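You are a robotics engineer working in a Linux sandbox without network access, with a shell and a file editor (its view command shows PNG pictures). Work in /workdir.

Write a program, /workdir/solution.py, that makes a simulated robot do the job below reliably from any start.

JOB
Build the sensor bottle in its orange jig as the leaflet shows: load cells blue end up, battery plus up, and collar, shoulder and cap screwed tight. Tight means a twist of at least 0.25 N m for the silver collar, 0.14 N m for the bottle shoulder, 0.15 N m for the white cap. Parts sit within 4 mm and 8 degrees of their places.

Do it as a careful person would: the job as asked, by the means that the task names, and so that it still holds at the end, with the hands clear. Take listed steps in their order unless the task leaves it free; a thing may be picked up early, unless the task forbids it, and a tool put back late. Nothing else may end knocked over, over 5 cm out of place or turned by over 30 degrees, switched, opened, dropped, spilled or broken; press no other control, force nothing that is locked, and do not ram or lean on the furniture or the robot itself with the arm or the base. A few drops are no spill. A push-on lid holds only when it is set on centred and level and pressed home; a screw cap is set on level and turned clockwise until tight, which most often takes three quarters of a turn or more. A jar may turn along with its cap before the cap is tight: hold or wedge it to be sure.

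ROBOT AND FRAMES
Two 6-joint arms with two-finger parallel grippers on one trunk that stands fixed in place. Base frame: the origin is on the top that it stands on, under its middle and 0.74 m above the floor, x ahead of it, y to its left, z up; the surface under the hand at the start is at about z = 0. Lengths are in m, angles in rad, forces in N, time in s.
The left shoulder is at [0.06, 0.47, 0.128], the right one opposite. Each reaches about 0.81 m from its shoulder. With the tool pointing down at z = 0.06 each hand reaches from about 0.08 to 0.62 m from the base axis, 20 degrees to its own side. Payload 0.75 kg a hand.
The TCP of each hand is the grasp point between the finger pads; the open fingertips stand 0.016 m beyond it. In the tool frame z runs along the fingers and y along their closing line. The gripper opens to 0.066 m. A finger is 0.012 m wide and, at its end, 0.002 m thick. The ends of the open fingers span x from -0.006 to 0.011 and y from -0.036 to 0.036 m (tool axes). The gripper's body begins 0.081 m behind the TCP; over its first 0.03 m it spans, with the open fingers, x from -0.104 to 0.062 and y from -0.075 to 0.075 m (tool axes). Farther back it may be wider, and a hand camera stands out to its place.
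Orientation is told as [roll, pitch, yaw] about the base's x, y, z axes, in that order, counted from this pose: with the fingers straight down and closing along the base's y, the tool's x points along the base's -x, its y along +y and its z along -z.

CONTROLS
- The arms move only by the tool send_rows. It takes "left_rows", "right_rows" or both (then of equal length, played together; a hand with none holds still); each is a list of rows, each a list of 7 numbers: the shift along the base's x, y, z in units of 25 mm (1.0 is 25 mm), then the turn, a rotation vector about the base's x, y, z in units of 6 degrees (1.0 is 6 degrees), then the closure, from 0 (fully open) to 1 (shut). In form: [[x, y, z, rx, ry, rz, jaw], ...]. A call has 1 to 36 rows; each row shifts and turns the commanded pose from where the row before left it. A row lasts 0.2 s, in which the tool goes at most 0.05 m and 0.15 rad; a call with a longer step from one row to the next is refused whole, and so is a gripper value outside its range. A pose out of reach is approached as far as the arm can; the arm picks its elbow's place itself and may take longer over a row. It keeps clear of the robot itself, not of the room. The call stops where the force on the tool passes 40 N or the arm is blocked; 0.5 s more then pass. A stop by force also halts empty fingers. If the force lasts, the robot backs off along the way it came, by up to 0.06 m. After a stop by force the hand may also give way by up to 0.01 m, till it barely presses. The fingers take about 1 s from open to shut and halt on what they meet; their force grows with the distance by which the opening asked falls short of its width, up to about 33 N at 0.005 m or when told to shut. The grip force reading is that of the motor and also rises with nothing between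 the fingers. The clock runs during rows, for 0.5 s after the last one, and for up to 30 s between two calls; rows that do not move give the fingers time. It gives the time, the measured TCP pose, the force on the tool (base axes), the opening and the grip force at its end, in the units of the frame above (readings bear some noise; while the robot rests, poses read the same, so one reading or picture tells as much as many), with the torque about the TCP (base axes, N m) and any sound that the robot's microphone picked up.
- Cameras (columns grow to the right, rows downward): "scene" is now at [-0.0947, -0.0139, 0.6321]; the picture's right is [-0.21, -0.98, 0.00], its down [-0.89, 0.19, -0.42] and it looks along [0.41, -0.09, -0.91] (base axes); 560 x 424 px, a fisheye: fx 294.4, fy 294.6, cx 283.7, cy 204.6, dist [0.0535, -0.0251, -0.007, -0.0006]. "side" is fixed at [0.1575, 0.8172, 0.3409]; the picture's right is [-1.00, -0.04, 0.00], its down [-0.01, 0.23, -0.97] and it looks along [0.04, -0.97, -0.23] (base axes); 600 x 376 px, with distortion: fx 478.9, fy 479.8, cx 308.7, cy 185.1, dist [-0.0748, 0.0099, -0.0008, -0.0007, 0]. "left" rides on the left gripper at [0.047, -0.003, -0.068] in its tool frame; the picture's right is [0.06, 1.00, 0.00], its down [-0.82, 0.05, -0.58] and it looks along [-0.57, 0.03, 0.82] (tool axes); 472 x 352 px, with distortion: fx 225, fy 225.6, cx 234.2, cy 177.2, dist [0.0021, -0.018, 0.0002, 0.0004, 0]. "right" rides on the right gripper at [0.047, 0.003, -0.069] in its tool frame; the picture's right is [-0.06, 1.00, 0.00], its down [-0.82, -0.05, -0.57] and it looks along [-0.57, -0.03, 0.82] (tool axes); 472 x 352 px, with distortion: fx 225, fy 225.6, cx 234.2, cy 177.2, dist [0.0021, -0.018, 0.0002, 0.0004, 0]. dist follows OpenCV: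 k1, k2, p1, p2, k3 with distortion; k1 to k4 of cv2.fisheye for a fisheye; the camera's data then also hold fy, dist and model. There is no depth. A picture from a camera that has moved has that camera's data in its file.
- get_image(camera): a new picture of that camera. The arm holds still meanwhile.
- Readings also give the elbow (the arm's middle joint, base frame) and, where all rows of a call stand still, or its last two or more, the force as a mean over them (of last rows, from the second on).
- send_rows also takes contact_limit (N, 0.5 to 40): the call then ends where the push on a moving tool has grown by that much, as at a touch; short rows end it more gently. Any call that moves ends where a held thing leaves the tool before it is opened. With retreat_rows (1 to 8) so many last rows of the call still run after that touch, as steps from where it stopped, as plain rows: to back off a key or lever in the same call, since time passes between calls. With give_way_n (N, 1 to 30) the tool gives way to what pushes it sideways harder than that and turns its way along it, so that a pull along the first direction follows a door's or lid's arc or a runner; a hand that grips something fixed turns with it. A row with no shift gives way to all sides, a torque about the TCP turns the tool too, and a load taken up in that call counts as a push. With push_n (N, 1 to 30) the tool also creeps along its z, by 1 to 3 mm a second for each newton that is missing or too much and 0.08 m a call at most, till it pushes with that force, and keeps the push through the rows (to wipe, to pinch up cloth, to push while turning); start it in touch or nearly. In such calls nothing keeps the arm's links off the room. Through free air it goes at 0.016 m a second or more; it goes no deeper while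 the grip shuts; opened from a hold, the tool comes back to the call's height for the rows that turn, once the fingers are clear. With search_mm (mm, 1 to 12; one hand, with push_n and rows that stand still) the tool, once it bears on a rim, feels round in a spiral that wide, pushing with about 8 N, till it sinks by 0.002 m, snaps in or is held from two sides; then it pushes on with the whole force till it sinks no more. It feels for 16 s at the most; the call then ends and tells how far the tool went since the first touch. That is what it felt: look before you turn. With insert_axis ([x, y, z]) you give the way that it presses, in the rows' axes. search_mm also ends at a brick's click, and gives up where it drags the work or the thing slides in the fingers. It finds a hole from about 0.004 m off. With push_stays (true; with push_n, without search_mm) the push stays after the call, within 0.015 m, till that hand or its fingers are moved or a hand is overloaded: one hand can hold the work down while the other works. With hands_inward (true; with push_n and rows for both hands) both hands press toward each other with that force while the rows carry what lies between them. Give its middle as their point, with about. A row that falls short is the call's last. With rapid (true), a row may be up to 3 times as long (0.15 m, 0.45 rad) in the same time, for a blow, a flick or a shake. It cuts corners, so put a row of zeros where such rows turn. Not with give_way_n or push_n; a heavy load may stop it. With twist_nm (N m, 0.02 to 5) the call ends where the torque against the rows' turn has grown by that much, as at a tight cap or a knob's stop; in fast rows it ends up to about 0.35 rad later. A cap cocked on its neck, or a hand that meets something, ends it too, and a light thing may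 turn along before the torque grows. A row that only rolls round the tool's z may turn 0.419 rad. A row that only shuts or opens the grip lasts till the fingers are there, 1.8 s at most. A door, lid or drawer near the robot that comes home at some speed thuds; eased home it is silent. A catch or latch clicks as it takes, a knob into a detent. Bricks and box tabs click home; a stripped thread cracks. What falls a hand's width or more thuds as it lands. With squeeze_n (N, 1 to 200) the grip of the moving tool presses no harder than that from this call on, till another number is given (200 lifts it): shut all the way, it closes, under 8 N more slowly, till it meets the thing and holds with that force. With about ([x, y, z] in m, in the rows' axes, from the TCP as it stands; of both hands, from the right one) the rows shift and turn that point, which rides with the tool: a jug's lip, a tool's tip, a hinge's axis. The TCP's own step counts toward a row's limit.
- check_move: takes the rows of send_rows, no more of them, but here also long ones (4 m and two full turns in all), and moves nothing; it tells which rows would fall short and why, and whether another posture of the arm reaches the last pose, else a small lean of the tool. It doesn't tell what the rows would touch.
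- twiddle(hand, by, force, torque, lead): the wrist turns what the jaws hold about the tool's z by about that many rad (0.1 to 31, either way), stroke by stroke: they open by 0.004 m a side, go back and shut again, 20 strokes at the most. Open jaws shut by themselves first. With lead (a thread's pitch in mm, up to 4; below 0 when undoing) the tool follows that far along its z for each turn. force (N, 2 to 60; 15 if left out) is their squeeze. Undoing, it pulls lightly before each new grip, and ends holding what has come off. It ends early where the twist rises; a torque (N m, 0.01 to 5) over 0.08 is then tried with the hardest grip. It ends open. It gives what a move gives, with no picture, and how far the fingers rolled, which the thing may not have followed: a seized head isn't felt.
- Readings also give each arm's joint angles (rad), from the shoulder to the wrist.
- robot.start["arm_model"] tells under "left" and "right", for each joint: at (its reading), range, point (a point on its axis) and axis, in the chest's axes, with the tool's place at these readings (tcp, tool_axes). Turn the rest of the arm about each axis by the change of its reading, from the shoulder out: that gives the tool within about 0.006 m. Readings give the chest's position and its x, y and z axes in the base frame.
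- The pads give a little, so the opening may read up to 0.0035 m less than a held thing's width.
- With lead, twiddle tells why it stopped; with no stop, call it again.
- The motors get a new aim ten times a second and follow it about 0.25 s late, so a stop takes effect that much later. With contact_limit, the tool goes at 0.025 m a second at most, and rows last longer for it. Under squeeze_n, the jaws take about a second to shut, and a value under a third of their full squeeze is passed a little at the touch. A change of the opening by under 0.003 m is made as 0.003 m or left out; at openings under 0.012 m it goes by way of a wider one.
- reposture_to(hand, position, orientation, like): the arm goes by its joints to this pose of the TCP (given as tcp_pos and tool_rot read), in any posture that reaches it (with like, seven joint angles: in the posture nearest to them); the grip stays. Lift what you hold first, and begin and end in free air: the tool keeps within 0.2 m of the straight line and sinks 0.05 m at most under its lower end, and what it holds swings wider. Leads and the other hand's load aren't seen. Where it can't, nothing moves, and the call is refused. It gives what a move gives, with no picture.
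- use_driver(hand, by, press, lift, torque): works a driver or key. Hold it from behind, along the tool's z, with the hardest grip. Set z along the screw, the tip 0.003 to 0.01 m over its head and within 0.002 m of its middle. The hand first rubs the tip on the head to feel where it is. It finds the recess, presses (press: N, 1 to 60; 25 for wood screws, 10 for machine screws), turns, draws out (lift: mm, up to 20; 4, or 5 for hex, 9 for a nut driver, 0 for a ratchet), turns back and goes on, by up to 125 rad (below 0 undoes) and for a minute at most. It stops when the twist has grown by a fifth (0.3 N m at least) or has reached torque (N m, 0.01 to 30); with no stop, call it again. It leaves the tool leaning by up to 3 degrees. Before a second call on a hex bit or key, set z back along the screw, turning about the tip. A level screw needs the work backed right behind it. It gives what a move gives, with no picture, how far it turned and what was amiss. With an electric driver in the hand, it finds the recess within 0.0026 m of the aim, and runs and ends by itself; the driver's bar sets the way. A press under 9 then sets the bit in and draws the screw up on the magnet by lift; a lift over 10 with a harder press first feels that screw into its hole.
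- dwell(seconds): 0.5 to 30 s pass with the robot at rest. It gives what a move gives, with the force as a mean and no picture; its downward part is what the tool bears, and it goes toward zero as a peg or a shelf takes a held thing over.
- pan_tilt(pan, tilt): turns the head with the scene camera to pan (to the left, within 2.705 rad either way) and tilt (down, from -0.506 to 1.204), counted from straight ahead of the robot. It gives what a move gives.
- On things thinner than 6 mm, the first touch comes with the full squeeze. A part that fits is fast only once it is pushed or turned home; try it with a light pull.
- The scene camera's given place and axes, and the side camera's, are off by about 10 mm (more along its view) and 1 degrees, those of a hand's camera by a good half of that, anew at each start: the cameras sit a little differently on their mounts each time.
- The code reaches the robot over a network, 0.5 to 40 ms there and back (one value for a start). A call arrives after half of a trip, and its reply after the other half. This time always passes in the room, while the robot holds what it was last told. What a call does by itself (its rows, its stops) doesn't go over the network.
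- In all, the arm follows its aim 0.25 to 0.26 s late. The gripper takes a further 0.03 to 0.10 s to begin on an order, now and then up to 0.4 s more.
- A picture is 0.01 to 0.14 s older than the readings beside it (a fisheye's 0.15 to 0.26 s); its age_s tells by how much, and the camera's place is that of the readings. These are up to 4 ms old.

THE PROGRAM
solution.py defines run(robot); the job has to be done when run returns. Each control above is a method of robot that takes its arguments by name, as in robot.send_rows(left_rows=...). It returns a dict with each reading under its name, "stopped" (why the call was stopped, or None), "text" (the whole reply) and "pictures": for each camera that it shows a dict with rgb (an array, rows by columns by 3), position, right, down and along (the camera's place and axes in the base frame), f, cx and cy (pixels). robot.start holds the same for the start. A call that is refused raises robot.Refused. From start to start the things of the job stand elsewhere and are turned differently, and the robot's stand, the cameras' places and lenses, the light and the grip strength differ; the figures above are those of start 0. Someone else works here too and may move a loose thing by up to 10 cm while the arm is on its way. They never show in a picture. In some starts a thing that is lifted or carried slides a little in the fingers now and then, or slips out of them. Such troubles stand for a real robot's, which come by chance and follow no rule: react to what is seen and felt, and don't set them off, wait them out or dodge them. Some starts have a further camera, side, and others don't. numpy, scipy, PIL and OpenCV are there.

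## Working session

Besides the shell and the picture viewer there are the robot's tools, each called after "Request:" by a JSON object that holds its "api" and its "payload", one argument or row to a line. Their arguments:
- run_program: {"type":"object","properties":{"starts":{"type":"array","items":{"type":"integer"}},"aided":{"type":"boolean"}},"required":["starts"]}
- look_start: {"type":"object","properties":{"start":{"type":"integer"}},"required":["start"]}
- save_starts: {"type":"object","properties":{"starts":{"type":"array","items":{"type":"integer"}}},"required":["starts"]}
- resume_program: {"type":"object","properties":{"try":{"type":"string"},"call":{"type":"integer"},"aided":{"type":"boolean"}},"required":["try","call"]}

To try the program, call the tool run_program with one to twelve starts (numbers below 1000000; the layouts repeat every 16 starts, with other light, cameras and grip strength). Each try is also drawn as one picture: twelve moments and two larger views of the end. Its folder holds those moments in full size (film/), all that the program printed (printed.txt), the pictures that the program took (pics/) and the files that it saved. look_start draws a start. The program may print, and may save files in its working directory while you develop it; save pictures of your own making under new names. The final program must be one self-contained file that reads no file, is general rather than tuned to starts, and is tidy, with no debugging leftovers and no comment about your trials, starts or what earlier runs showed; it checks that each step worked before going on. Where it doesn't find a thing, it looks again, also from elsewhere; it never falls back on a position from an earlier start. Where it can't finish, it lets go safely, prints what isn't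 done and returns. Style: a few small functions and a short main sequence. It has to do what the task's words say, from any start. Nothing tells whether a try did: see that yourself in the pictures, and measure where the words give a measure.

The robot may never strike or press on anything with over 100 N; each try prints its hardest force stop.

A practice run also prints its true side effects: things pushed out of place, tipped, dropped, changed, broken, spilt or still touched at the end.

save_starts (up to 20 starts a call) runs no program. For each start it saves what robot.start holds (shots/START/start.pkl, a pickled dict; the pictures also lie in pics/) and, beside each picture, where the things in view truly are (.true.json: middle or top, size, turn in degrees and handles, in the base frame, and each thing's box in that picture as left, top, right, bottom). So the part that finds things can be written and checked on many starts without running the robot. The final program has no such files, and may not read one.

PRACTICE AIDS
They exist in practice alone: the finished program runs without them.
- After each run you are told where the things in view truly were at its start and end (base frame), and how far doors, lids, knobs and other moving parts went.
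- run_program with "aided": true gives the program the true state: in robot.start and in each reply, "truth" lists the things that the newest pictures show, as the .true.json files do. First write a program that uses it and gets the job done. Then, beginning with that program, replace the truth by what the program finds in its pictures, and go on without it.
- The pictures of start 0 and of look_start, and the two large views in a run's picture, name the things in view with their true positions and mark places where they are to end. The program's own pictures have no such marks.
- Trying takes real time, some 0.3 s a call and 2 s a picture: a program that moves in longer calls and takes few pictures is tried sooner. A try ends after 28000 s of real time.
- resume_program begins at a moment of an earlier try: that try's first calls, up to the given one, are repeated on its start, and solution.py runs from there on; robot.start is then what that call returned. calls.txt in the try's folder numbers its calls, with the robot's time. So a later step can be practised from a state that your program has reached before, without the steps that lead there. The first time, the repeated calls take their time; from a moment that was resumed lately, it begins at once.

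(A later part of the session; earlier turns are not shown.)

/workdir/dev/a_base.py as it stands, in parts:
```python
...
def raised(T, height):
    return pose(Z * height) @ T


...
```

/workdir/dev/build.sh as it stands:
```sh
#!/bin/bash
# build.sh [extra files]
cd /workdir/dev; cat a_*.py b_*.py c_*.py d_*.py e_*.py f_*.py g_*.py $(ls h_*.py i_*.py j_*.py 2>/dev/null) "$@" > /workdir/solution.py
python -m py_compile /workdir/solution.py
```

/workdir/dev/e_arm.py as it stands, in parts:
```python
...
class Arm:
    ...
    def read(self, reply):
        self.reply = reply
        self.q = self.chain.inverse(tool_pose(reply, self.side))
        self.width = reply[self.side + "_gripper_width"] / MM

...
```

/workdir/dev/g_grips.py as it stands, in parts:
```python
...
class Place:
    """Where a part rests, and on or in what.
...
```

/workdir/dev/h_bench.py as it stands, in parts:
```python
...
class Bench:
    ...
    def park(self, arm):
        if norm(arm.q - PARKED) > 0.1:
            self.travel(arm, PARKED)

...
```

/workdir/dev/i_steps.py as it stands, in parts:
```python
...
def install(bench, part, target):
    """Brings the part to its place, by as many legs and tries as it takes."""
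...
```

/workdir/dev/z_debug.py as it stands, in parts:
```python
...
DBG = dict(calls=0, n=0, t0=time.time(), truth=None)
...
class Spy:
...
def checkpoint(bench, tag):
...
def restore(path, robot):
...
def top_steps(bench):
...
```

```bash
cd /workdir/dev; cat f_plan.py g_grips.py
```

```text
# ---------------------------------------------------------------- keeping clear of things

class Thing:
    """Something on the table: its pose, and for a part, the place where it rests."""

    def __init__(self, kind, T, place=None):
        self.kind, self.T, self.place, self.mesh = kind, T, place, mesh_of(kind)

    @property
    def cloud(self):
        return apply(self.T, cloud_of(self.kind, SPACING.get(self.kind, 2.5)))


@cache
def mesh_of(kind):
    return Mesh(SHAPES[kind])


@cache
def cloud_of(kind, spacing):
    return mesh_of(kind).cloud(spacing)


@cache
def hand_cloud(width):
    """Points on a hand with this opening, and the room that each of them needs."""
    body = block(0, 0, 76, 150, -111, -81, "finger") + block(-21, 0, 166, 56, -150, -81, "finger")
    body += block(0, 0, 80, 90, -240, -111, "finger") + block(50, 0, 24, 24, -81, -56, "finger")
    knuckles = loft(rectangle(0, width / 2 + 24, -81, 60, 36), rectangle(0, width / 2 + 12.3, -26, 34, 16), "finger")
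    clouds = [Mesh(finger_faces(width)).cloud(2.5), Mesh(mirrored(knuckles)).cloud(8), Mesh(body).cloud(16)]
    return np.concatenate(clouds), np.repeat([0, 4 * MM, 8 * MM], [len(cloud) for cloud in clouds])


class Space:
    """What is in one arm's way."""

    def __init__(self, bench, arm, without=()):
        other = bench.other(arm)
        clouds = [thing.cloud for thing in bench.things + bench.fixtures if thing not in (*without, arm.held)]
        if other not in without:
            clouds.append(apply(other.tool, hand_cloud(other.OPEN)[0]))
        self.arm, self.tree = arm, cKDTree(np.concatenate(clouds))

    def room(self, q, width, load=None):
        """How near the hand, the points that it carries and the forearm come to anything."""
        points, needs = hand_cloud(round(width))
        if load is not None:
            points, needs = np.r_[points, load], np.r_[needs, np.zeros(len(load))]
        forearm = np.linspace(*self.arm.chain.joint_axes(q)[0][[2, 4]], 8)
        points, needs = apply(self.arm.calibration.tool(q), points), np.r_[needs, [0.04] * 8]
        near = np.r_[self.tree.query(points, distance_upper_bound=0.04)[0],
                     self.tree.query(forearm, distance_upper_bound=0.08)[0]]
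        return min(0.03, (np.minimum(near, np.r_[points, forearm][:, 2]) - needs).min())

    def passable(self, a, b, load, ends):
        """Whether the way from posture a to b keeps clear; near the route's ends less room will do."""
        count = int(self.arm.sweep(a, b) / 0.012) + 2
        for q in np.linspace(a, b, count)[np.argsort(np.arange(count) * 0.618 % 1)]:
            tip = self.arm.chain.forward(q)[:3, 3]
            needed = min(0.022, *(0.7 * room + 0.2 * norm(tip - place) for place, room in ends))
            if self.room(q, self.arm.width, load) < needed:
                return False
        return True

    def route(self, goal):
        """Postures that lead the arm to the goal posture without touching anything."""
        arm, rng = self.arm, np.random.default_rng(0)
        load = apply(arm.held.in_hand, cloud_of(arm.held.kind, 4)) if arm.held else None
        ends = [(arm.chain.forward(q)[:3, 3], self.room(q, arm.width, load)) for q in (arm.q, goal)]
        if self.passable(arm.q, goal, load, ends):
            return [goal]
        exits = [arm.q], [goal]
        for i in range(120):
            found, others = exits[i % 2], exits[1 - i % 2]
            noise = rng.normal(size=6) * [0.2, 0.2, 0.2, 0.2, 0.2, 0.6] * np.clip((i - 5) / 30, 0, 1.5)
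            q = found[0] + noise + (0.1 + 0.1 * (i // 2 % 4)) * np.array([0, -1, 0, 0, 0.7, 0])
            q = np.clip(q, LIMITS[0], LIMITS[1])
            if not self.passable(found[0], q, load, ends):
                continue
            found.append(q)
            for other in sorted(others, key=lambda other: norm(other - q))[:3]:
                if self.passable(q, other, load, ends):
                    return [q, other][::1 - 2 * (i % 2)] + [goal]
        raise Setback(f"the {arm.side} arm finds no free way")


LIMITS = np.array([[-1.2, -1.2, 0.42, -2.4, 0.25, -2.95], [2.7, 1.1, 2.75, 2.4, 2.12, 2.95]])
SPACING = {"frame": 1.5, "cell": 1.5, "pad": 2, "rack": 4, "jig": 4, "wall": 12, "mast": 8, "foot": 10}
SHAPES.update({
    "wall": [([(0, -230, 0), (0, 230, 0), (45, 230, 62), (45, -230, 62)], "white"),
             ([(45, -700, 0), (45, 700, 0), (45, 700, 62), (45, -700, 62)], "white"),
             ([(45, -700, 62), (45, 700, 62), (90, 700, 300), (90, -700, 300)], "white")],
    "mast": lathe([(58, 0), (58, 12), (0, 12)], "black")
    + loft(rectangle(0, 0, 0, 75, 70), rectangle(-190, 0, 600, 60, 55), "black"),
    "foot": lathe([(105, 0), (105, 22), (65, 22), (65, 170), (0, 170)], "black"),
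})


def strain(q):
    """How near a posture is to the limits of the joints; None beyond them."""
    if q is None or np.any(q < LIMITS[0]) or np.any(q > LIMITS[1]):
        return None
    left = np.minimum(q - LIMITS[0], LIMITS[1] - q)
    return np.sum(np.clip(1 - left / [0.3, 0.2, 0.3, 1.2, 0.15, 0.8], 0, 1) ** 2) + 0.05 * q[5] ** 2


# ---------------------------------------------------------------- choosing arms and grips

class Grip:
    """One way to pinch a kind of part.  Its grasps differ only by turns under which the part looks the same."""

    def __init__(self, width, gape, tilt, cost, grasps):
        self.width, self.gape, self.tilt, self.cost, self.grasps = width, gape, tilt, cost, grasps


def grips(width, gape, height, holds, sides=(0,), alike=15, off_axis=0, cost=0):
    """Grips of this width at this height of a part, in millimetres and degrees.

    Each hold is the hand's tilt toward its camera's side and the point of the fingers (x, z) that
    lies on the part's axis; the first hold is preferred.
    """
    for rank, (tilt, x, z) in enumerate(holds):
        hand = pose(Z * height * MM, -Y * tilt * DEG) @ pose(turn=TOOL_DOWN) @ pose(-np.array([x, 0, z]) * MM)
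        for side in sides:
            grasps = [pose(X * off_axis * MM, Z * (side + yaw) * DEG) @ hand for yaw in range(0, 360, alike)]
            yield Grip(width, gape, tilt, cost + 0.12 * rank, grasps)


GRIPS = {
    "weight": [*grips(14, 30, 104, [(tilt, 3, 9) for tilt in (10, 0, 20, 30, 40)])],
    "cell": [*grips(12, 20, 57, [(-4, 8, 11), (-12, 6, 11), (22, 0.5, 11), (30, 1, 11), (-20, 6, 11),
                                 (40, 1.5, 11), (-30, 5, 11), (50, 2, 11)], alike=180)],
    "pad": [*grips(7.5, 13, 85, [(tilt, 3, 12.5) for tilt in (5, 0, 10, -5, 15, -10, -15, 20)], (90, 270), 360, 2)],
    "collar": [*grips(50, 66, 20, [(0, 1, 8), (15, 3, 8), (30, 3, 8), (45, 3, 8)])],
    "board": [*grips(30.6, 39, 10, [(tilt, 3, 12) for tilt in (0, 10, 20, 30, 40)])],
    "battery": [*grips(24.2, 40, 16.5, [(tilt, 3, 13) for tilt in (0, 10, 20, 30, 40)])],
    "shoulder": [*grips(25.8, 42, 70, [(0, 1, 7), (20, 3, 10), (74, 4, 10), (-64, 2, 10), (82, 4, 10), (-74, 2, 10),
                                       (56, 4, 10), (-56, 2, 10), (95, 5, 10), (-95, -1, 10), (109, 7.5, 10)]),
                 *grips(61.6, 66, 16, [(tilt, 3, 10) for tilt in (109, -109, 90, -90, 128, -128, 75, -143)], cost=0.7)],
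    "ring": [*grips(42.4, 58, 5, [(tilt, 3, 13.5) for tilt in (0, 10, 20, 30, 40)])],
    "cap": [*grips(33.6, 50, 9, [(0, 1, 11), (15, 3, 11), (30, 3, 11), (45, 3, 11)])],
}
LYING = pose([-0.0373, 0, 0.0379], Y * 109 * DEG)


class Place:
    """Where a part rests, and on or in what.

    The part has to rise by the depth to come free, and comes and goes by way of the gate.
    It is let go the drop above its rest.  On a thread, it needs the twist to be tight.
    """

    def __init__(self, T, depth=0.008, holder=None, way_out=Z * 0.012, drop=0, twist=0):
        self.T, self.depth, self.holder, self.drop, self.twist = T, depth, holder, drop, twist
        self.release, self.hover = raised(T, drop), raised(T, depth + 0.008)
        self.gate = pose(way_out) @ self.hover


def best_grasp(space, place, grip):
    """The cost and the grasp with which the arm is best at ease at this place."""
    arm, gape, rated, best = space.arm, grip.gape, [], (np.inf, None)
    if place.twist and abs(grip.tilt) > 50:
        return best
    for grasp in grip.grasps:
        if apply(place.release @ grasp, hand_cloud(gape)[0][::10])[:, 2].min() < 0:
            continue
        postures = []
        for T in (place.release, place.gate, place.hover):
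            postures.append(arm.calibration.joints(T @ grasp, 2))
            if strain(postures[-1]) is None:
                break
        else:
            rated.append((max(map(strain, postures)), postures, grasp))
    for cost, postures, grasp in sorted(rated, key=lambda entry: entry[0]):
        if cost >= best[0] - 0.1:
            break
        if space.room(postures[0], gape) > 0.7 * MM:
            rooms = [space.room(q, gape) for q in postures]
            cost += 1.5 * np.exp(-min(rooms) / 0.003) + np.exp(-rooms[1] / 0.01)
            if min(rooms) > 0.7 * MM and cost < best[0]:
                best = cost, grasp
    return best


def free_spots(bench, part, count=5):
    """Well spread points on the table that lie clear of all other things, best for both arms first."""
    grid = np.mgrid[-0.1:0.5:0.02, -0.4:0.4:0.02, 0:1].reshape(3, -1).T
    others = np.concatenate([thing.cloud for thing in bench.things + bench.fixtures if thing is not part])
    clear = cKDTree(others[others[:, 2] < 0.15] * [1, 1, 0]).query(grid)[0]
    far = np.array([norm((grid - arm.chain.shoulder)[:, :2]) for arm in bench.arms])
    worth = np.minimum(clear, 0.1) - 0.5 * np.maximum(far.max(0), 0.52) - 1e3 * (clear < 0.05)
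    worth -= np.maximum(0, 0.12 - grid[:, 0]) + 2 * np.maximum(0, 0.3 - far.min(0))
    spots = []
    for _ in range(count):
        spots.append(grid[worth.argmax()])
        worth -= norm(grid - spots[-1]) < 0.07
    return spots


def stopovers(bench, part):
    """Places where the part can wait for another grip or the other arm."""
    if part.kind in bench.slots:
        return bench.free_slots(part.kind)
    places = [Place(pose(spot)) for spot in free_spots(bench, part)]
    if part.T[2, 2] < 0.5:
        places += [Place(place.T @ turn @ LYING) for place in places[:3] for turn in QUARTERS]
    return places


Leg = namedtuple("Leg", "arm grip take put place")


class Planner:
    """Finds out how one part is best moved."""

    STOPOVER = 1.5

    def __init__(self, bench, part):
        self.bench, self.part, self.ease = bench, part, cache(best_grasp)
        self.spaces = [Space(bench, arm, [part, *bench.arms]) for arm in bench.arms]

    def leg(self, source, goal, limit):
        """The cost and the best leg from one place to another, if there is one that costs less than the limit."""
        found = None
        for grip, space in product(GRIPS[self.part.kind], self.spaces):
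            if grip.cost < limit and grip.cost + self.ease(space, source, grip)[0] < limit:
                (taking, take), (putting, put) = self.ease(space, source, grip), self.ease(space, goal, grip)
                if grip.cost + taking + putting < limit:
                    limit, found = grip.cost + taking + putting, Leg(space.arm, grip, take, put, goal)
        return limit, found

    def first_leg(self, target):
        """The first leg of the easiest way to the target."""
        costs, firsts = {place: np.inf for place in [target, *stopovers(self.bench, self.part)]}, {}
        place, spent = self.part.place, 0
        while place is not target:
            for goal in costs:
                before = spent + self.STOPOVER * (goal is not target)
                cost, leg = self.leg(place, goal, min(costs[goal], costs[target]) - before)
                if leg:
                    costs[goal], firsts[goal] = before + cost, firsts.get(place, leg)
            place = min(costs, key=costs.get)
            spent = costs.pop(place)
            if spent == np.inf:
                raise Setback(f"no way to bring the {self.part.kind} to its place")
        note("plan", None, None, self.part.kind, spent, describe(firsts[target], target))
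        return firsts[target]


def next_pair(bench, kind):
    """Pairs the waiting parts of this kind with the free slots.  Returns the most awkward pair."""
    slots = bench.free_slots(kind)
    parts = [part for part in bench.all(kind) if part.place not in bench.slots[kind]]
    planners = [Planner(bench, part) for part in parts]
    costs = np.array([[planner.leg(planner.part.place, slot, 8)[0] for slot in slots] for planner in planners])
    row, column = max(zip(*linear_sum_assignment(costs)), key=costs.__getitem__)
    return parts[row], slots[column]
```

```bash
cd /workdir/dev; cat h_bench.py i_steps.py
```

```text
# ---------------------------------------------------------------- the bench

class Bench:
    """The arms and everything that is known to be on the table."""

    def __init__(self, robot):
        self.robot, self.things, self.slots = robot, [], {}
        self.arms = [Arm(robot, side) for side in ("left", "right")]
        self.fixtures = [Thing("mast", pose())] + [Thing("foot", pose(arm.chain.shoulder * [1, 1, 0]))
                                                   for arm in self.arms]

    def other(self, arm):
        return self.arms[arm is self.arms[0]]

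    def all(self, kind):
        return [thing for thing in self.things if thing.kind == kind]

    def one(self, kind):
        return self.all(kind)[0]

    def free_slots(self, kind):
        return [slot for slot in self.slots[kind] if all(part.place is not slot for part in self.things)]

    def travel(self, arm, q):
        arm.follow(Space(self, arm).route(q))

    def park(self, arm):
        if norm(arm.q - PARKED) > 0.1:
            self.travel(arm, PARKED)

    def see(self, arm, doubts, reach=10, view=None):
        """Fits the given things, whose poses have these covariances, to a new picture."""
        view = view or arm.look()
        if arm.held:
            arm.held.T = view.T @ inv(arm.calibration.mount) @ arm.held.in_hand
        to_camera, bodies = inv(view.T), {}
        turn = both(to_camera[:3, :3])
        for thing in self.things:
            if thing in doubts:
                bodies[thing] = Body(thing.mesh, to_camera @ thing.T, turn @ doubts[thing] @ turn.T)
            elif any(norm((thing.T - other.T)[:2, 3]) < 0.16 for other in doubts):
                bodies[thing] = Body(thing.mesh, to_camera @ thing.T)
        fit(view, [*bodies.values(), *arm.finger_bodies()], reach)
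        for body in bodies.values():
            body.place = view.T @ body.T
            body.view = view  # dev
        return bodies


PARKED = np.array([0.0, -0.35, 1.75, 0, 1.7, 0])


def viewpoints(bench, arm, target, count):
    """Postures, as unlike each other as can be, from which the hand's camera sees this point."""
    space, found = Space(bench, arm), []
    for yaw in range(0, 360, 20):
        for tilt, distance in ((0, 0.24), (20, 0.25), (40, 0.28), (55, 0.32)):
            R = pose(turn=Z * yaw * DEG) @ pose(turn=-Y * tilt * DEG) @ pose(turn=TOOL_DOWN)
            sight = arm.told_mount[:3, 3] + distance * unit(np.array([-0.3, 0, 1]))
            q = arm.calibration.joints(pose(target) @ R @ pose(-sight), 2)
            if strain(q) is not None and strain(q) < 1 and space.room(q, arm.OPEN) > 0.029:
                found.append((q, tilt))
    if not found:
        return []
    chosen = [min(found, key=lambda entry: strain(entry[0]) + entry[1] / 100)[0]]
    while len(chosen) < min(count, len(found)):
        chosen.append(max(found, key=lambda entry: min(norm(entry[0] - q) for q in chosen) - entry[1] / 100)[0])
    return chosen


def find_mount(arm, views):
    """Where the camera sits on the hand, from where these pictures show the open fingers."""
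    told = inv(arm.told_mount)
    guesses = [pose(Z * depth * MM) @ told for depth in range(-16, 17, 4)]
    fingers, knuckles = Mesh(finger_faces(arm.OPEN)), Body(Mesh(knuckle_faces(arm.OPEN)), told)
    bodies = [best_fit(view, fingers, guesses, spread(5, 0.6), 35, [knuckles]) for view in views]
    best = max(body.match for body in bodies)
    note("fingers", None, None, arm.side, *[x for body in bodies for x in ("\n     ", gap(told, body.T), body.match)])
    return inv(moved(told, np.median([gap(told, body.T) for body in bodies if body.match > best - 0.15], axis=0)))


def calibrate(bench, arm):
    """Finds where the camera sits on the hand, and the arm's errors, from pictures of the jig."""
    jig, landmark, shots = bench.one("jig"), Mesh(SHAPES["jig"] + SHAPES["frame"]), []
    for q in viewpoints(bench, arm, jig.T[:3, 3] + Z * 0.04, 5):
        bench.travel(arm, q)
        shots.append((arm.q, arm.look()))
    bench.park(arm)
    arm.calibration = Calibration(arm.chain, find_mount(arm, [view for _, view in shots]))
    for q, view in shots:
        expected = inv(arm.calibration.doubt(q)[0]) @ jig.T
        body = best_fit(view, landmark, [pose(Z * depth) @ expected for depth in (-0.015, 0, 0.015)],
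                        spread(10, 4), 40, arm.finger_bodies())
        note("calibrate", view, [body], arm.side, gap(expected, body.T))
        if body.match > 0.6:
            camera = jig.T @ inv(body.T)
            A = both(camera[:3, :3]) @ lever_arm(-body.T[:3, 3])
            arm.calibration.learn(q, camera, 4 * A @ body.doubt @ A.T)


# ---------------------------------------------------------------- taking and putting

STANDING = spread([6, 6, 1], [0.5, 0.5, 0.5])
ROLLING = spread([6, 6, 1], [1, 1, 8])
IN_SOCKET = spread([4, 4, 1], [5, 5, 6])
SEATED = spread([2, 2, 0.7], [0.4, 0.4, 1])
PECKS = [0.35 * MM * np.sqrt(i) * np.array([np.cos(2.4 * i), np.sin(2.4 * i), 0]) for i in range(14)]


def in_fingers(arm, scale=1.0):
    """How a held part may lie otherwise than thought: it slides and swivels between the pads."""
    A = lever_arm(arm.tool[:3, :3] @ (arm.held.in_hand[:3, 3] - [0, 0, 0.01]))
    return A @ spread([1.5, 0.8, 1.5], [1.5, 3, 2], arm.tool[:3, :3]) @ A.T * scale ** 2


def spot(bench, arm, part, doubt, reach):
    """Finds the part near where it is thought to be.  If it does not fit there, tries round about."""
    view, thought, best = arm.look(), part.T, None
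    rng = np.random.default_rng(0)
    for step in [np.zeros(6), *rng.multivariate_normal(np.zeros(6), doubt * (reach / 12) ** 2, reach)]:
        part.T = moved(thought, step)
        body = bench.see(arm, {part: doubt}, reach, view)[part]
        best = max(best or body, body, key=lambda body: body.match * body.count)
        if best.match > 0.8:
            break
    part.T = best.place
    body = bench.see(arm, {part: doubt}, 4, view)[part]
    note("spot", view, [body, *arm.finger_bodies()], part.kind, gap(thought, body.place))
    part.T = body.place if body.match > 0.45 else thought
    return body.match > 0.45


def pinch(arm, part, grasp):
    """Comes down on the part and shuts the fingers on it."""
    note("lowered", None, None, arm.lower(part.T @ grasp, within=0.8) / MM, gap(arm.tool, part.T @ grasp))
    part.in_hand = inv(arm.tool) @ part.T
    arm.grip(0)
    arm.held = part
    note("gripped", None, None, arm.width)
    feel_hold(arm)


def feel_hold(arm):
    if not -3.5 < arm.width - arm.held.grip.width < 2.5:
        raise Setback(f"the fingers do not hold the {arm.held.kind}")


def back_out(arm, place):
    """Lifts the hand from a place and takes it out by the gate."""
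    start = arm.tool
    for T in (place.hover, place.gate) if place.holder else (place.gate,):
        arm.go(pose(T[:3, 3] - place.T[:3, 3]) @ start, 4)


def lookout(bench, arm, tool):
    """A posture a little behind this pose of the tool, as far as there is room."""
    space = Space(bench, arm)
    for back in (0.04, 0.02):
        q = arm.calibration.joints(tool @ pose(-Z * back))
        if strain(q) is not None and space.room(q, arm.width) > 8 * MM:
            return q
    return arm.joints(tool)


def take(bench, arm, part, grasp):
    place = part.place
    doubt = IN_SOCKET if place.holder else STANDING if part.T[2, 2] > 0.5 else ROLLING
    bench.park(bench.other(arm))
    arm.grip(part.grip.gape)
    bench.travel(arm, lookout(bench, arm, place.gate @ grasp))
    if not spot(bench, arm, part, doubt, 20):
        raise Setback(f"the {part.kind} is not where it was")
    arm.go(raised(part.T, 0.018) @ grasp, 2)
    spot(bench, arm, part, doubt, 6)
    pinch(arm, part, grasp)
    part.place = None
    back_out(arm, place)
    feel_hold(arm)


def line_up(bench, arm, place, scale=0.5):
    """Looks at the held part and its holder together.  Returns the pose that the part is to take."""
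    part, holder = arm.held, place.holder
    feel_hold(arm)
    doubts = {holder: SEATED} if holder else {}
    bodies = bench.see(arm, {**doubts, part: in_fingers(arm, scale)}, 4 + round(4 * scale))
    note("line_up", bodies[part].view, [*bodies.values(), *arm.finger_bodies()], *[x for t, b in bodies.items() if b.cov is not None for x in (t.kind, gap(b.view.T @ b.prior, b.place))])
    part.in_hand = arm.calibration.mount @ bodies[part].T
    return bodies[holder].place @ inv(holder.T) @ place.T if holder else place.T


def put(bench, arm, place):
    """Sets the held part into its place.  Where it meets the rim, it is tried again a little aside."""
    part = arm.held
    bench.travel(arm, arm.joints(place.gate @ inv(part.in_hand)))
    line_up(bench, arm, place, 1)
    for offset in PECKS:
        arm.go(raised(place.hover, 0.003) @ inv(part.in_hand), 2)
        seat = line_up(bench, arm, place)
        goal, foot = seat @ pose(offset) @ inv(part.in_hand), part.in_hand[:3, 3]
        arm.lower(raised(goal, place.depth + MM), foot)
        note("mouth", None, None, gap(seat, arm.tool @ part.in_hand))
        floor = place.drop or -4 * MM
        height = floor + arm.lower(raised(goal, floor), foot, 1.5)
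        note("PECK", None, None, part.kind, "height %.1f" % (height / MM), gap(seat, arm.tool @ part.in_hand), arm.reply[arm.side + "_force"])
        if height < place.drop + 3 * MM:
            seen = gap(line_up(bench, arm, place), arm.tool @ part.in_hand)
            note("BOTTOM", None, None, seen)
            if seen[2] < place.drop + 4 * MM:
                return
    raise Setback(f"the {part.kind} does not go into its place")


def let_go(arm, place):
    part, arm.held = arm.held, None
    arm.go(raised(arm.tool, 0.0005), 0.4)
    arm.grip(part.grip.gape)
    back_out(arm, place)


def check_seat(bench, arm, part, place):
    """Looks whether the part rests in its place."""
    part.T = place.T
    if place.holder and not spot(bench, arm, part, IN_SOCKET, 6):
        raise Setback(f"the {part.kind} is not in its place")
    miss = gap(place.T, part.T)
    note("PLACED", None, None, part.kind, miss, truth(part.kind, place.T[:3, 3] + Z * 0.03), truth("frame"))
    part.T, part.place = place.T, place


def carry(bench, part, leg):
    part.grip = leg.grip
    take(bench, leg.arm, part, leg.take)
    part.in_hand = part.in_hand @ leg.take @ inv(leg.put)
    put(bench, leg.arm, leg.place)
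    let_go(leg.arm, leg.place)
    check_seat(bench, leg.arm, part, leg.place)


def recover(bench, part):
    for arm in bench.arms:
        if arm.held:
            arm.held = None
            arm.grip(max(part.grip.gape, arm.width + 5))
        if norm(arm.q - PARKED) > 0.1:
            arm.go(raised(arm.tool, 0.02), 4)
            arm.look()
            bench.park(arm)
    find(bench, part)


def install(bench, part, target):
    """Brings the part to its place, by as many legs and tries as it takes."""
    setbacks = 0
    while part.place is not target:
        try:
            carry(bench, part, Planner(bench, part).first_leg(target))
        except Setback as setback:
            note("SETBACK", None, None, setback)
            setbacks += 1
            if setbacks > 2:
                raise
            recover(bench, part)
    if target.twist:
        tighten(bench, part)


# ---------------------------------------------------------------- screwing

def turn_stroke(arm, needed, twists):
    """Turns the held part clockwise as far as the wrist goes.  Returns whether it has become tight.

    The twist readings are added to the list; their median is the friction of wrist and thread.
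    """
    start, extra = len(twists), 0
    while arm.spin * (arm.q[5] + arm.lead[5]) < 2.75:
        arm.roll(3 * DEG if len(twists) < start + 2 or extra > 0.08 else 10 * DEG)
        feel_hold(arm)
        twists.append(arm.twist)
        extra = twists[-1] - np.median([0.12] * 5 + twists)
        if min(twists[-2:]) - np.median([0.12] * 5 + twists) > needed + 0.05:
            return True
    return False


def tighten(bench, part):
    """Screws the part down stroke by stroke, each with a fresh and centred grip."""
    place, part.grip, twists = part.place, GRIPS[part.kind][0], []
    eases = {space.arm: best_grasp(space, place, part.grip) for space in Planner(bench, part).spaces}
    arm = min(eases, key=lambda arm: eases[arm][0] + 0.3 * (norm(arm.q - PARKED) < 0.1))
    bench.park(bench.other(arm))
    arm.grip(part.grip.gape)
    for _ in range(8):
        q = arm.joints(raised(part.T, 0.02) @ part.grip.grasps[0])
        bench.travel(arm, np.r_[q[:5], -2.7 * arm.spin])
        spot(bench, arm, part, SEATED, 6)
        part.T = pose(part.T[:3, 3])
        pinch(arm, part, pose(turn=Z * angle_about(Z, Y, arm.tool[:3, 1])) @ part.grip.grasps[0])
        n = len(twists)
        tight = turn_stroke(arm, place.twist, twists)
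        note("stroke", None, None, part.kind, np.round(np.array(twists[n:]) * 100).astype(int), part.T[:3, 3] / MM, arm.tool[:3, 3] / MM)
        let_go(arm, Place(part.T, 0))
        if tight:
            spot(bench, arm, part, SEATED, 6)
            note("TIGHT", None, None, part.kind, part.T[:3, 3] / MM, truth(part.kind), truth("frame"))
            part.T = pose(np.r_[place.T[:2, 3], part.T[2, 3]])
            return
    raise Setback(f"the {part.kind} does not get tight")
```

```bash
cd /workdir/dev; cat z_debug.py t8.py t9.py t6.py show.sh off.py
```

```text
# ================================================================ development hooks
import pickle, time, os
np.set_printoptions(precision=1, suppress=True, linewidth=200)
DBG = dict(calls=0, n=0, t0=time.time(), truth=None)
LOG = open("log.txt", "w")
def fmt(a):
    if isinstance(a, np.ndarray) and a.shape == (6,): return "[%s mm %s deg]" % (np.round(a[:3] / MM, 1), np.round(a[3:] / DEG, 1))
    if isinstance(a, (float, np.floating)): return "%.2f" % a
    return str(a)
def log(*a):
    LOG.write("%4d " % DBG["calls"] + " ".join(fmt(x) for x in a) + "\n"); LOG.flush()
def overlay(view, bodies, sc=2):
    im = np.clip(255 * (np.clip(view.rgb, 0, 255) / 255) ** 0.8, 0, 255).astype(np.uint8)[..., ::-1]
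    im = cv2.resize(im, None, fx=sc, fy=sc, interpolation=cv2.INTER_CUBIC)
    for k, (b, e) in enumerate([x for x in zip(bodies, outline(view, bodies, 4)) if x[1] is not None]):
        for u in view.project(apply(b.T, e[0])) if len(e[0]) else []:
            u = (u + .5) * sc - .5
            cv2.circle(im, (int(round(u[0])), int(round(u[1]))), 1, [(0, 255, 255), (255, 0, 255), (255, 255, 0), (0, 0, 255)][k % 4], -1)
    return im if view.fisheye else im[::-1, ::-1].copy()
def note(tag, view=None, bodies=None, *a):
    if view is not None:
        os.makedirs("ov", exist_ok=True)
        cv2.imwrite("ov/%04d.jpg" % DBG["calls"], overlay(view, bodies))
        a = a + tuple("%.2f/%d" % (b.match, b.count) for b in bodies if b.cov is not None)
    log(tag, *a)
class Spy:
    def __init__(self, robot):
        self.robot, self.start, self.Refused = robot, robot.start, robot.Refused
        DBG["truth"] = robot.start.get("truth")
    def __getattr__(self, name):
        if name.startswith("__"): raise AttributeError(name)
        f = getattr(self.robot, name)
        def call(**kw):
            r = f(**kw); DBG["calls"] += 1
            if name == "get_image" and r.get("truth"): DBG["truth"] = r["truth"]
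            if r.get("stopped"): log("STOPPED", name, r["stopped"])
            return r
        return call
def truth(word, near=None):
    T = DBG["truth"] or []
    T = T["things"] if isinstance(T, dict) else T
    L = [t for t in T if word in t["name"]]
    if near is not None: L = sorted(L, key=lambda t: norm(np.array(t["centre"]) - near))[:1]
    return [(t["centre"], t.get("yaw"), t.get("tilt")) for t in L]
def checkpoint(bench, tag):
    robot = bench.robot
    bench.robot = None
    for a in bench.arms: a.robot = None
    def plain(x):
        if isinstance(x, (Thing, Arm, Calibration, Chain, Bench, Place, Grip)):
            if id(x) not in ids:
                ids[id(x)] = len(objs); objs.append(None)
                objs[ids[id(x)]] = (type(x).__name__, {k: plain(v) for k, v in x.__dict__.items() if k != "mesh"})
            return ("@", ids[id(x)])
        if isinstance(x, list): return [plain(v) for v in x]
        if isinstance(x, dict): return {k: plain(v) for k, v in x.items()}
        return x
    ids, objs = {}, []
    plain(bench)
    pickle.dump((DBG["calls"], objs), open("state_%s.pkl" % tag, "wb"))
    bench.robot = robot
    for a in bench.arms: a.robot = robot
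    log("=== checkpoint", tag, "real %.0f s" % (time.time() - DBG["t0"]))
def restore(path, robot):
    DBG["calls"], objs = pickle.load(open(path, "rb"))
    made = [globals()[n].__new__(globals()[n]) for n, _ in objs]
    def live(x):
        if isinstance(x, tuple) and len(x) == 2 and isinstance(x[0], str) and x[0] == "@": return made[x[1]]
        if isinstance(x, list): return [live(v) for v in x]
        if isinstance(x, dict): return {k: live(v) for k, v in x.items()}
        return x
    for m, (n, d) in zip(made, objs):
        m.__dict__.update({k: live(v) for k, v in d.items()})
        if n == "Thing": m.mesh = mesh_of(m.kind)
        if n in ("Arm", "Bench"): m.robot = robot
    return made[0]
def from_truth(bench, T):
    T = T["things"] if isinstance(T, dict) else T
    get = lambda w: [t for t in T if w in t["name"]][0]
    S = pose(np.r_[get("weight")["centre"][:2], 0] - np.array([0.065, -0.105, 0]))
    rack, stand = Thing("rack", S @ pose([0, .215, 0])), Thing("stand", S @ pose([.065, -.105, 0]))
    bench.things += [Thing("jig", S), Thing("frame", S), rack, stand]
    sockets = bench.sockets = {"weight": [Place(raised(stand.T, 0.006), 0.019, stand)],
        "cell": [Place(rack.T @ pose([-.03, y * MM, .006]), 0.014, rack, drop=0.005) for y in RACK_ROWS],
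        "pad": [Place(rack.T @ pose([.03, y * MM, .006], Z * np.pi), 0.014, rack, drop=0.005) for y in RACK_ROWS]}
    bench.things += [Thing(k, p.T @ pose(turn=Y * 3 * DEG * (k == "pad")), p) for k, ps in sockets.items() for p in ps]
    for k in ("collar", "board", "battery", "ring", "cap"):
        P = pose(np.r_[get(k)["centre"][:2], 0])
        bench.things.append(Thing(k, P, Place(P)))
    t = get("shoulder")
    P = pose(t["centre"], Z * (t["yaw"] + 90) * DEG) @ pose(turn=Y * 109 * DEG) @ pose([0, 0, -0.0395])
    bench.things.append(Thing("shoulder", P, Place(P)))
    bench.fixtures.append(Thing("wall", S @ pose([0.195, 0.04, 0])))
def top_steps(bench):
    frame, collar, board, shoulder = map(bench.one, ("frame", "collar", "board", "shoulder"))
    F = frame.T
    yield collar, Place(raised(F, 0.1225), 0.016, frame, twist=0.25)
    yield board, Place(raised(F, 0.1416), 0.005, collar)
    yield bench.one("battery"), Place(raised(F, 0.1434), 0.011, board)
    yield shoulder, Place(raised(F, 0.127), 0.04, collar, Z * 0.004, twist=0.14)
    yield bench.one("ring"), Place(raised(shoulder.T, 0.0582), 0.021, shoulder)
    yield bench.one("cap"), Place(raised(shoulder.T, 0.069), 0.01, shoulder, twist=0.15)
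def low_steps(bench):
    frame = bench.one("frame"); F = raised(frame.T, 0.0265)
    if not bench.slots:
        bench.slots = {"weight": [Place(F, 0.0995, frame, drop=0.006)]}
        for kind, radius in (("cell", CELL_RADIUS), ("pad", PAD_RADIUS)):
            bench.slots[kind] = [Place(F @ turn @ pose(X * radius * MM), 0.0155, frame, (F @ turn)[:3, 0] * 0.03, drop=0.005) for turn in QUARTERS]
    for kind in bench.slots:
        while bench.free_slots(kind):
            yield next_pair(bench, kind)
def describe(leg, target):
    arm, grip, take, put, place = leg
    return "%s w%.0f t%d -> %s" % (arm.side, grip.width, grip.tilt, "direct" if place is target else "%s %s" % (np.round(place.T[:2, 3] / MM).astype(int), "up" if place.T[2, 2] > 0.5 else "lying"))
def find(bench, part):
    bench.robot.get_image(camera="scene")
    others = [t.T[:3, 3] for t in bench.all(part.kind) if t is not part]
    L = [t for t in truth(part.kind) if all(norm(np.array(t[0])[:2] - o[:2]) > 0.008 for o in others)]
    log("FIND", part.kind, L)
    c, yaw, tilt = L[0]
    if part.kind == "shoulder" and abs(tilt - 109) < 5:
        part.T = pose(c, Z * (yaw + 90) * DEG) @ pose(turn=Y * 109 * DEG) @ pose([0, 0, -0.0395])
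    elif part.kind in bench.sockets:
        near = [p for p in bench.sockets[part.kind] if norm(p.T[:2, 3] - c[:2]) < 0.008]
        if not near or tilt > 10: raise Setback("lost")
        part.T, part.place = near[0].T, near[0]
        return
    elif tilt < 5 and c[2] < 0.045:
        part.T = pose([c[0], c[1], 0])
    else: raise Setback("lost")
    part.place = Place(part.T)

def run(robot):
    import itertools
    robot = Spy(robot)
    bench = Bench(robot)
    from_truth(bench, DBG["truth"])
    for arm in bench.arms: arm.follow([np.r_[arm.q[0], PARKED[1:]], PARKED])
    for arm in bench.arms: calibrate(bench, arm)
    checkpoint(bench, "calibrated")
    for i, (part, target) in enumerate(itertools.chain(low_steps(bench), top_steps(bench))):
        try:
            install(bench, part, target)
        except Setback as e:
            log("GAVE UP", part.kind, e)
            return
        checkpoint(bench, "%d%s" % (i, part.kind))

def run(robot):
    robot = Spy(robot)
    bench = Bench(robot)
    from_truth(bench, DBG["truth"])
    for arm in bench.arms: arm.follow([np.r_[arm.q[0], PARKED[1:]], PARKED])
    for arm in bench.arms: calibrate(bench, arm)
    checkpoint(bench, "calibrated")
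    for part, target in (top_steps if bench.one("jig").T[0, 3] < 0.3 else low_steps)(bench):
        try:
            install(bench, part, target)
        except Setback as e:
            log("GAVE UP", part.kind, e)
            return
        checkpoint(bench, part.kind + str(DBG["calls"]))

def run(robot):
    robot = Spy(robot)
    bench = restore("/workdir/runs/037_start2/state_battery402.pkl", robot)
    for part, target in top_steps(bench):
        if part.kind in ("collar", "board", "battery"):
            continue
        install(bench, part, target)
        checkpoint(bench, part.kind + str(DBG["calls"]))
#!/bin/bash
# show.sh rundir [pattern]
grep -hE "${2:-plan|PECK|BOTTOM|TIGHT|PLACED|SETBACK|FIND|GAVE|stroke|STOPPED}" /workdir/runs/$1/log.txt | sed 's/ mm / /g; s/ deg\]/]/g; s/\[ */[/g; s/  */ /g; s/\[(\[0.[0-9]*, -*0.[0-9]*, 0.066\], -90.0, 0)\]//' | cut -c1-${3:-190}
import glob,os,json,sys
os.makedirs('/tmp/off',exist_ok=True); os.chdir('/tmp/off')
for f in sorted(glob.glob('/workdir/dev/[a-j]_*.py'))+['/workdir/dev/z_debug.py']: exec(compile(open(f).read(),f,'exec'))
_t=open('/workdir/dev/tools.py').read()
exec(_t[_t.index('def draw('):_t.index('def shape_slopes')]); exec(_t[_t.index('def shape_slopes'):])
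def log(*a): print(*[fmt(x) for x in a])
class Fake:
    Refused=Exception
    def __init__(s,n): s.start=pickle.load(open(f'/workdir/shots/{n}/start.pkl','rb'))
```

```bash
cd /workdir; cat dev/dry.py; ls runs | tail -20; dev/show.sh 038_start2 | tail -50; ls runs/038_start2/*.pkl; tail -5 runs/038_start2/calls.txt
```

```text
"""python dry.py layout  - runs /workdir/solution.py against a crude kinematic mock (no vision)."""
import sys, os, pickle, json, glob, numpy as np
os.makedirs('/tmp/dry', exist_ok=True); os.chdir('/tmp/dry')
G = {'__name__': 'sol'}; exec(compile(open('/workdir/solution.py').read(), 'solution.py', 'exec'), G); globals().update({k: v for k, v in G.items() if k[:2] != '__'})
n = int(sys.argv[1])
class Mock:
    class Refused(Exception): pass
    def __init__(s):
        s.start = pickle.load(open(f'/workdir/shots/{n}/start.pkl', 'rb'))
        s.start['truth'] = json.load(open(glob.glob(f'/workdir/shots/{n}/pics/*scene.true.json')[0]))
        s.r = dict(s.start); s.r['stopped'] = None; s.arm = {k: Arm(s, k) for k in ('left', 'right')}
        s.cmd = {k: a.command(a.q) for k, a in s.arm.items()}; s.turned = 0; s.width = 0
    def send_rows(s, squeeze_n=None, **kw):
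        for k, a in s.arm.items():
            rows = kw.get(k + '_rows')
            if not rows: continue
            assert 1 <= len(rows) <= 36
            for row in rows:
                step = np.array(row[:6]) * Arm.ROW
                assert norm(step[:3]) <= 0.05 and norm(step[3:]) <= 0.15, step
                s.cmd[k] = moved(s.cmd[k], step)
                c = a.chain.inverse(s.cmd[k]); aim = c.copy()
                for _ in range(4): aim = c - a.SAG * a.chain.levers(aim)
                q = np.clip(a.q, aim - a.BAND, aim + a.BAND)
                s.turned = s.turned + abs(q[5] - a.q[5]) if row[6] == 1 and norm(q[:5] - a.q[:5]) < 0.01 else s.turned
                a.q = q
            T = a.chain.forward(a.q)
            s.r[k + '_tcp_pos'] = T[:3, 3]; s.r[k + '_tool_rot'] = Rotation.from_matrix(T[:3, :3] @ TOOL_DOWN).as_euler('xyz')
            s.r[k + '_gripper_width'] = (s.width if row[6] == 1 else 66 * (1 - row[6])) * MM
            s.r[k + '_wrist_torque'] = [0, 0, 0.12 + max(0, s.turned - 7)]
            if s.turned > 7.2 and row[6] < 1: s.turned = 0
        return dict(s.r)
    def get_image(s, camera): return {**s.r, 'truth': s.start['truth']}
    def pan_tilt(s, **kw): return dict(s.r)
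robot = Mock()
def fake_fit(view, bodies, reach=12):
    for b in bodies: b.match, b.count = 1.0, 100
G['fit'] = fake_fit; G['overlay'] = lambda *a: np.zeros((4, 4, 3), np.uint8)
if 'keep' not in sys.argv: G['calibrate'] = lambda bench, arm: None
_pinch = G['pinch']
def pinch(arm, part, grasp):
    robot.width = part.grip.width; _pinch(arm, part, grasp)
G['pinch'] = pinch
G['run'](robot); print('dry run ended', G.get('DBG', {}).get('calls'))
030_start0
031_start0
032_start0
033_start17
033_start18
033_start19
033_start22
033_start23
033_start26
033_start30
033_start31
034_start1
034_start4
035_start1
035_start4
036_start2
036_start3
037_start2
037_start3
038_start2
 402 plan shoulder 2.45 right w26 t74 -> [140 -40] up
 446 PECK shoulder height 2.2 [[-2. 1.9 2.2] [0.8 0.6 -0.2]] [0.6, 1.9, 12.5]
 447 BOTTOM [[-0.6 0.7 2.4] [-0.2 -0.7 -0.2]]
 454 PLACED shoulder [[0. 0. 0.] [0. 0. 0.]] [([0.138, -0.035, 0.041], 17.0, 3)] 
 454 plan shoulder 0.10 left w26 t0 -> direct
 500 PECK shoulder height 2.4 [[-0. -0.8 2.4] [-0.7 -0.5 -0.1]] [-0.1, 1.0, 6.5]
 501 BOTTOM [[0.2 -0.2 2.4] [0.4 0.2 -0.1]]
 509 PLACED shoulder [[0.8 0.3 1.5] [0.5 0.4 3.9]] [([0.255, 0.08, 0.169], 29.0, 0)] 
 548 stroke shoulder [16 12 16 14 14 15 18 14 14 16 14 15 18 14 17 10 13 16 13 13 13 13 17 16 17 12 13 16 16 13 14 13 14] [254.9 81.1 129.2] [256.3 83.2 206. ]
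 599 stroke shoulder [16 14 9 19 14 13 13 20 14 16 16 14 15 13 16 12 15 14 12 16 14 18 12 15 16 16 13 17 15 18 11 14 13] [254.5 80.4 128.1] [255.5 84.1 206.1]
 630 stroke shoulder [11 9 12 15 17 13 11 18 32 28 35 39] [255.3 80. 127.3] [256.6 81.6 204. ]
 636 TIGHT shoulder [256.3 80.6 125.2] [([0.255, 0.08, 0.163], 35.0, 0)] [([0.255, 0.08, 0.066], -91.0, 0)]
 636 plan ring 1.20 left w42 t10 -> direct
 692 PECK ring height -1.4 [[1.1 0.4 -1.4] [-2.3 -1.2 -0.3]] [1.3, -3.5, 15.0]
 693 BOTTOM [[1. -0.4 -1.6] [-1.9 -1. -0.3]]
 701 PLACED ring [[1.4 0.1 -1.8] [-1.2 1.6 -1.2]] [([0.256, 0.081, 0.186], 38.0, 0)] [([0.255, 0.08, 0.066], -91.0, 0)]
 701 plan cap 1.63 right w34 t30 -> direct
 738 PECK cap height 3.5 [[-0.1 0.1 3.5] [0.6 -0.2 -0. ]] [-2.6, -6.4, 6.2]
 753 PECK cap height 3.9 [[-0.2 -0.1 3.9] [0.7 -0.3 -0. ]] [-1.4, -6.0, 3.8]
 770 PECK cap height 4.1 [[-0.6 0.4 4.1] [1. -0.2 -0.1]] [-0.9, -2.1, 7.2]
 792 PECK cap height 3.6 [[0.3 0.1 3.6] [0.9 -0.1 -0.1]] [-2.2, -8.1, 4.0]
 810 PECK cap height 3.7 [[0.1 -0.3 3.7] [0.8 -0.2 -0.1]] [-0.2, -0.4, 8.3]
 822 PECK cap height 4.2 [[0.2 -0.3 4.2] [0.5 0.2 -0.3]] [-4.7, -8.6, 6.6]
 849 PECK cap height 4.2 [[0.4 1.4 4.2] [1.1 -0.2 -0.2]] [0.0, 2.0, 8.2]
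 860 PECK cap height 9.9 [[0.4 0.1 9.9] [1.1 -0.7 0.3]] [3.6, 6.7, 11.5]
 871 PECK cap height 11.0 [[-0.6 1. 11. ] [1.1 -0.3 0. ]] [1.5, 3.4, 10.7]
 891 PECK cap height 4.4 [[-0.1 0.5 4.4] [0.8 -0.2 -0. ]] [1.1, -0.4, 10.8]
 905 PECK cap height 4.4 [[0. -0.5 4.4] [1.1 -0.3 -0.2]] [1.2, 6.4, 10.3]
 935 PECK cap height 13.3 [[0.6 1.4 13.3] [2. -0.2 -0.4]] [2.1, 8.4, 8.0]
 948 PECK cap height 4.4 [[-1.1 -0. 4.4] [1. -0.4 0.2]] [-0.1, -1.2, 6.6]
 963 PECK cap height 3.6 [[0.5 0.6 3.6] [0.7 -0.2 0.1]] [-2.8, -3.4, 10.2]
 963 SETBACK the cap does not go into its place
 968 FIND cap [([0.255, 0.08, 0.205], 136.0, 0)]
runs/038_start2/state_ring701.pkl
runs/038_start2/state_shoulder636.pkl
964 995.0 s send_rows
965 996.2 s send_rows
966 996.2 s get_image
967 1004.0 s send_rows
968 1004.0 s get_image
```

```bash
cd /workdir/dev; python - <<'E'
s=open('z_debug.py').read()
s=s.replace('yield shoulder, Place(raised(F, 0.127), 0.04, collar, Z * 0.004, twist=0.14)','yield shoulder, Place(raised(F, 0.1295), 0.0375, collar, Z * 0.004, twist=0.14)\n    shoulder.T = raised(F, 0.1235)')
s=s.replace('Place(raised(shoulder.T, 0.069), 0.01, shoulder, twist=0.15)','Place(raised(shoulder.T, 0.0732), 0.006, shoulder, twist=0.15)')
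open('z_debug.py','w').write(s)
E
cat > t6.py <<'E'

def run(robot):
    robot = Spy(robot)
    bench = restore("/workdir/runs/038_start2/state_ring701.pkl", robot)
    for part, target in top_steps(bench):
        if part.kind != "cap":
            continue
        install(bench, part, target)
        checkpoint(bench, part.kind + str(DBG["calls"]))
    for arm in bench.arms: bench.park(arm)
E
./build.sh z_debug.py t6.py; ls /workdir/runs/038_start2
```

```text
calls.txt
film
film.png
log.txt
ov
pics
printed.txt
solution.py
state_ring701.pkl
state_shoulder636.pkl
```

Request:
{"api": "resume_program", "payload": {
  "try": "038_start2",
  "call": 701,
  "aided": true
}}

```text
start 2: the program ran to its end; ended at 998 s after 183 calls; force stops 0; side effects: none; picture: runs/039_start2/film.png
truly, at the start (base frame, m): load cell middle [0.225, 0.378, 0.038], turned 0.0 degrees; black grip pad middle [0.281, 0.378, 0.051], turned 180.0 degrees; load cell middle [0.225, 0.323, 0.038], turned 0.0 degrees; black grip pad middle [0.281, 0.322, 0.051], turned 180.0 degrees; load cell middle [0.225, 0.268, 0.038], turned 0.0 degrees; black grip pad middle [0.281, 0.268, 0.051], turned 180.0 degrees; load cell middle [0.225, 0.213, 0.038], turned 0.0 degrees; black grip pad middle [0.281, 0.212, 0.051], turned 180.0 degrees; brass weight middle [0.32, -0.025, 0.062], turned -90.0 degrees; purple sensor board middle [0.089, -0.09, 0.007], turned -52.0 degrees; yellow battery middle [0.294, -0.14, 0.011], turned -60.0 degrees; teal light ring middle [0.237, -0.089, 0.005], turned 83.0 degrees; silver collar middle [0.129, 0.051, 0.015], turned -132.0 degrees; bottle shoulder middle [0.159, -0.324, 0.025], turned -63.0 degrees; white cap middle [0.452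, -0.103, 0.009], turned 63.0 degrees; oscilloscope time knob middle [0.504, -0.486, 0.115], turned to 0.0 degrees (shut 0.0, open 270.0)
truly, at the end (base frame, m): load cell middle [0.225, 0.378, 0.038], turned 0.0 degrees; black grip pad middle [0.281, 0.378, 0.051], turned 180.0 degrees; load cell middle [0.225, 0.323, 0.038], turned 0.0 degrees; black grip pad middle [0.281, 0.322, 0.051], turned 180.0 degrees; load cell middle [0.225, 0.268, 0.038], turned 0.0 degrees; black grip pad middle [0.281, 0.268, 0.051], turned 180.0 degrees; load cell middle [0.225, 0.213, 0.038], turned 0.0 degrees; black grip pad middle [0.281, 0.212, 0.051], turned 180.0 degrees; brass weight middle [0.32, -0.025, 0.062], turned -90.0 degrees; purple sensor board middle [0.255, 0.079, 0.147], turned 20.0 degrees; yellow battery middle [0.254, 0.079, 0.153], turned -79.0 degrees; teal light ring middle [0.255, 0.08, 0.186], turned 33.0 degrees; silver collar middle [0.255, 0.08, 0.132], turned -118.0 degrees; bottle shoulder middle [0.255, 0.08, 0.163], turned 32.0 degrees; white cap middle [0.255, 0.08, 0.199], turned 128.0 degrees; oscilloscope time knob middle [0.504, -0.486, 0.115], turned to 0.0 degrees (shut 0.0, open 270.0)
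truly, parts that move: oscilloscope time knob turns from 0 (shut) to 270 (open) degrees: 0 at the start, 0 to 0 on the way, 0 at the end; oscilloscope scale knob turns from 0 (shut) to 270 (open) degrees: 0 at the start, 0 to 0 on the way, 0 at the end; oscilloscope level knob turns from 0 (shut) to 270 (open) degrees: 0 at the start, 0 to 0 on the way, 0 at the end; oscilloscope power button slides from 0 (shut) to 2 (open) mm: -0 at the start, -0 to -0 on the way, -0 at the end
```

```bash
cd /workdir; dev/show.sh 039_start2; cat runs/039_start2/printed.txt | tail
```

```text
 701 plan cap 1.55 right w34 t30 -> direct
 741 PECK cap height -0.1 [[0.3 -0.1 -0.1] [1.6 -0.5 -0.3]] [2.6, 6.6, 11.3]
 742 BOTTOM [[0.5 1.1 0.3] [2.2 -0.3 -0.4]]
 750 PLACED cap [[-1.6 -1.1 1.8] [1.5 0.6 -3.2]] [([0.255, 0.08, 0.205], 138.0, 0)] 
 792 stroke cap [10 12 11 14 13 15 17 9 10 13 12 16 15 14 11 13 12 11 13 13 14 13 12 14 16 13 15 12 13 15 11 15 12] [254.9 80.3 197.3] [255.9 80.1 215.6]
 844 stroke cap [12 14 13 12 14 12 13 13 15 15 14 13 10 16 11 16 10 15 11 13 14 13 16 14 12 18 17 10 14 15 12 13 15] [255.5 80.1 196.4] [255.4 82.6 215.1]
 874 stroke cap [13 13 12 14 15 11 12 16 12 15 33 39 37] [255.6 79.6 195.6] [253. 82.1 216.1]
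 883 TIGHT cap [254.7 80.3 193.6] [([0.255, 0.08, 0.199], 128.0, 0)] [([0.255, 0.08, 0.066], -91.0, 0)]
```

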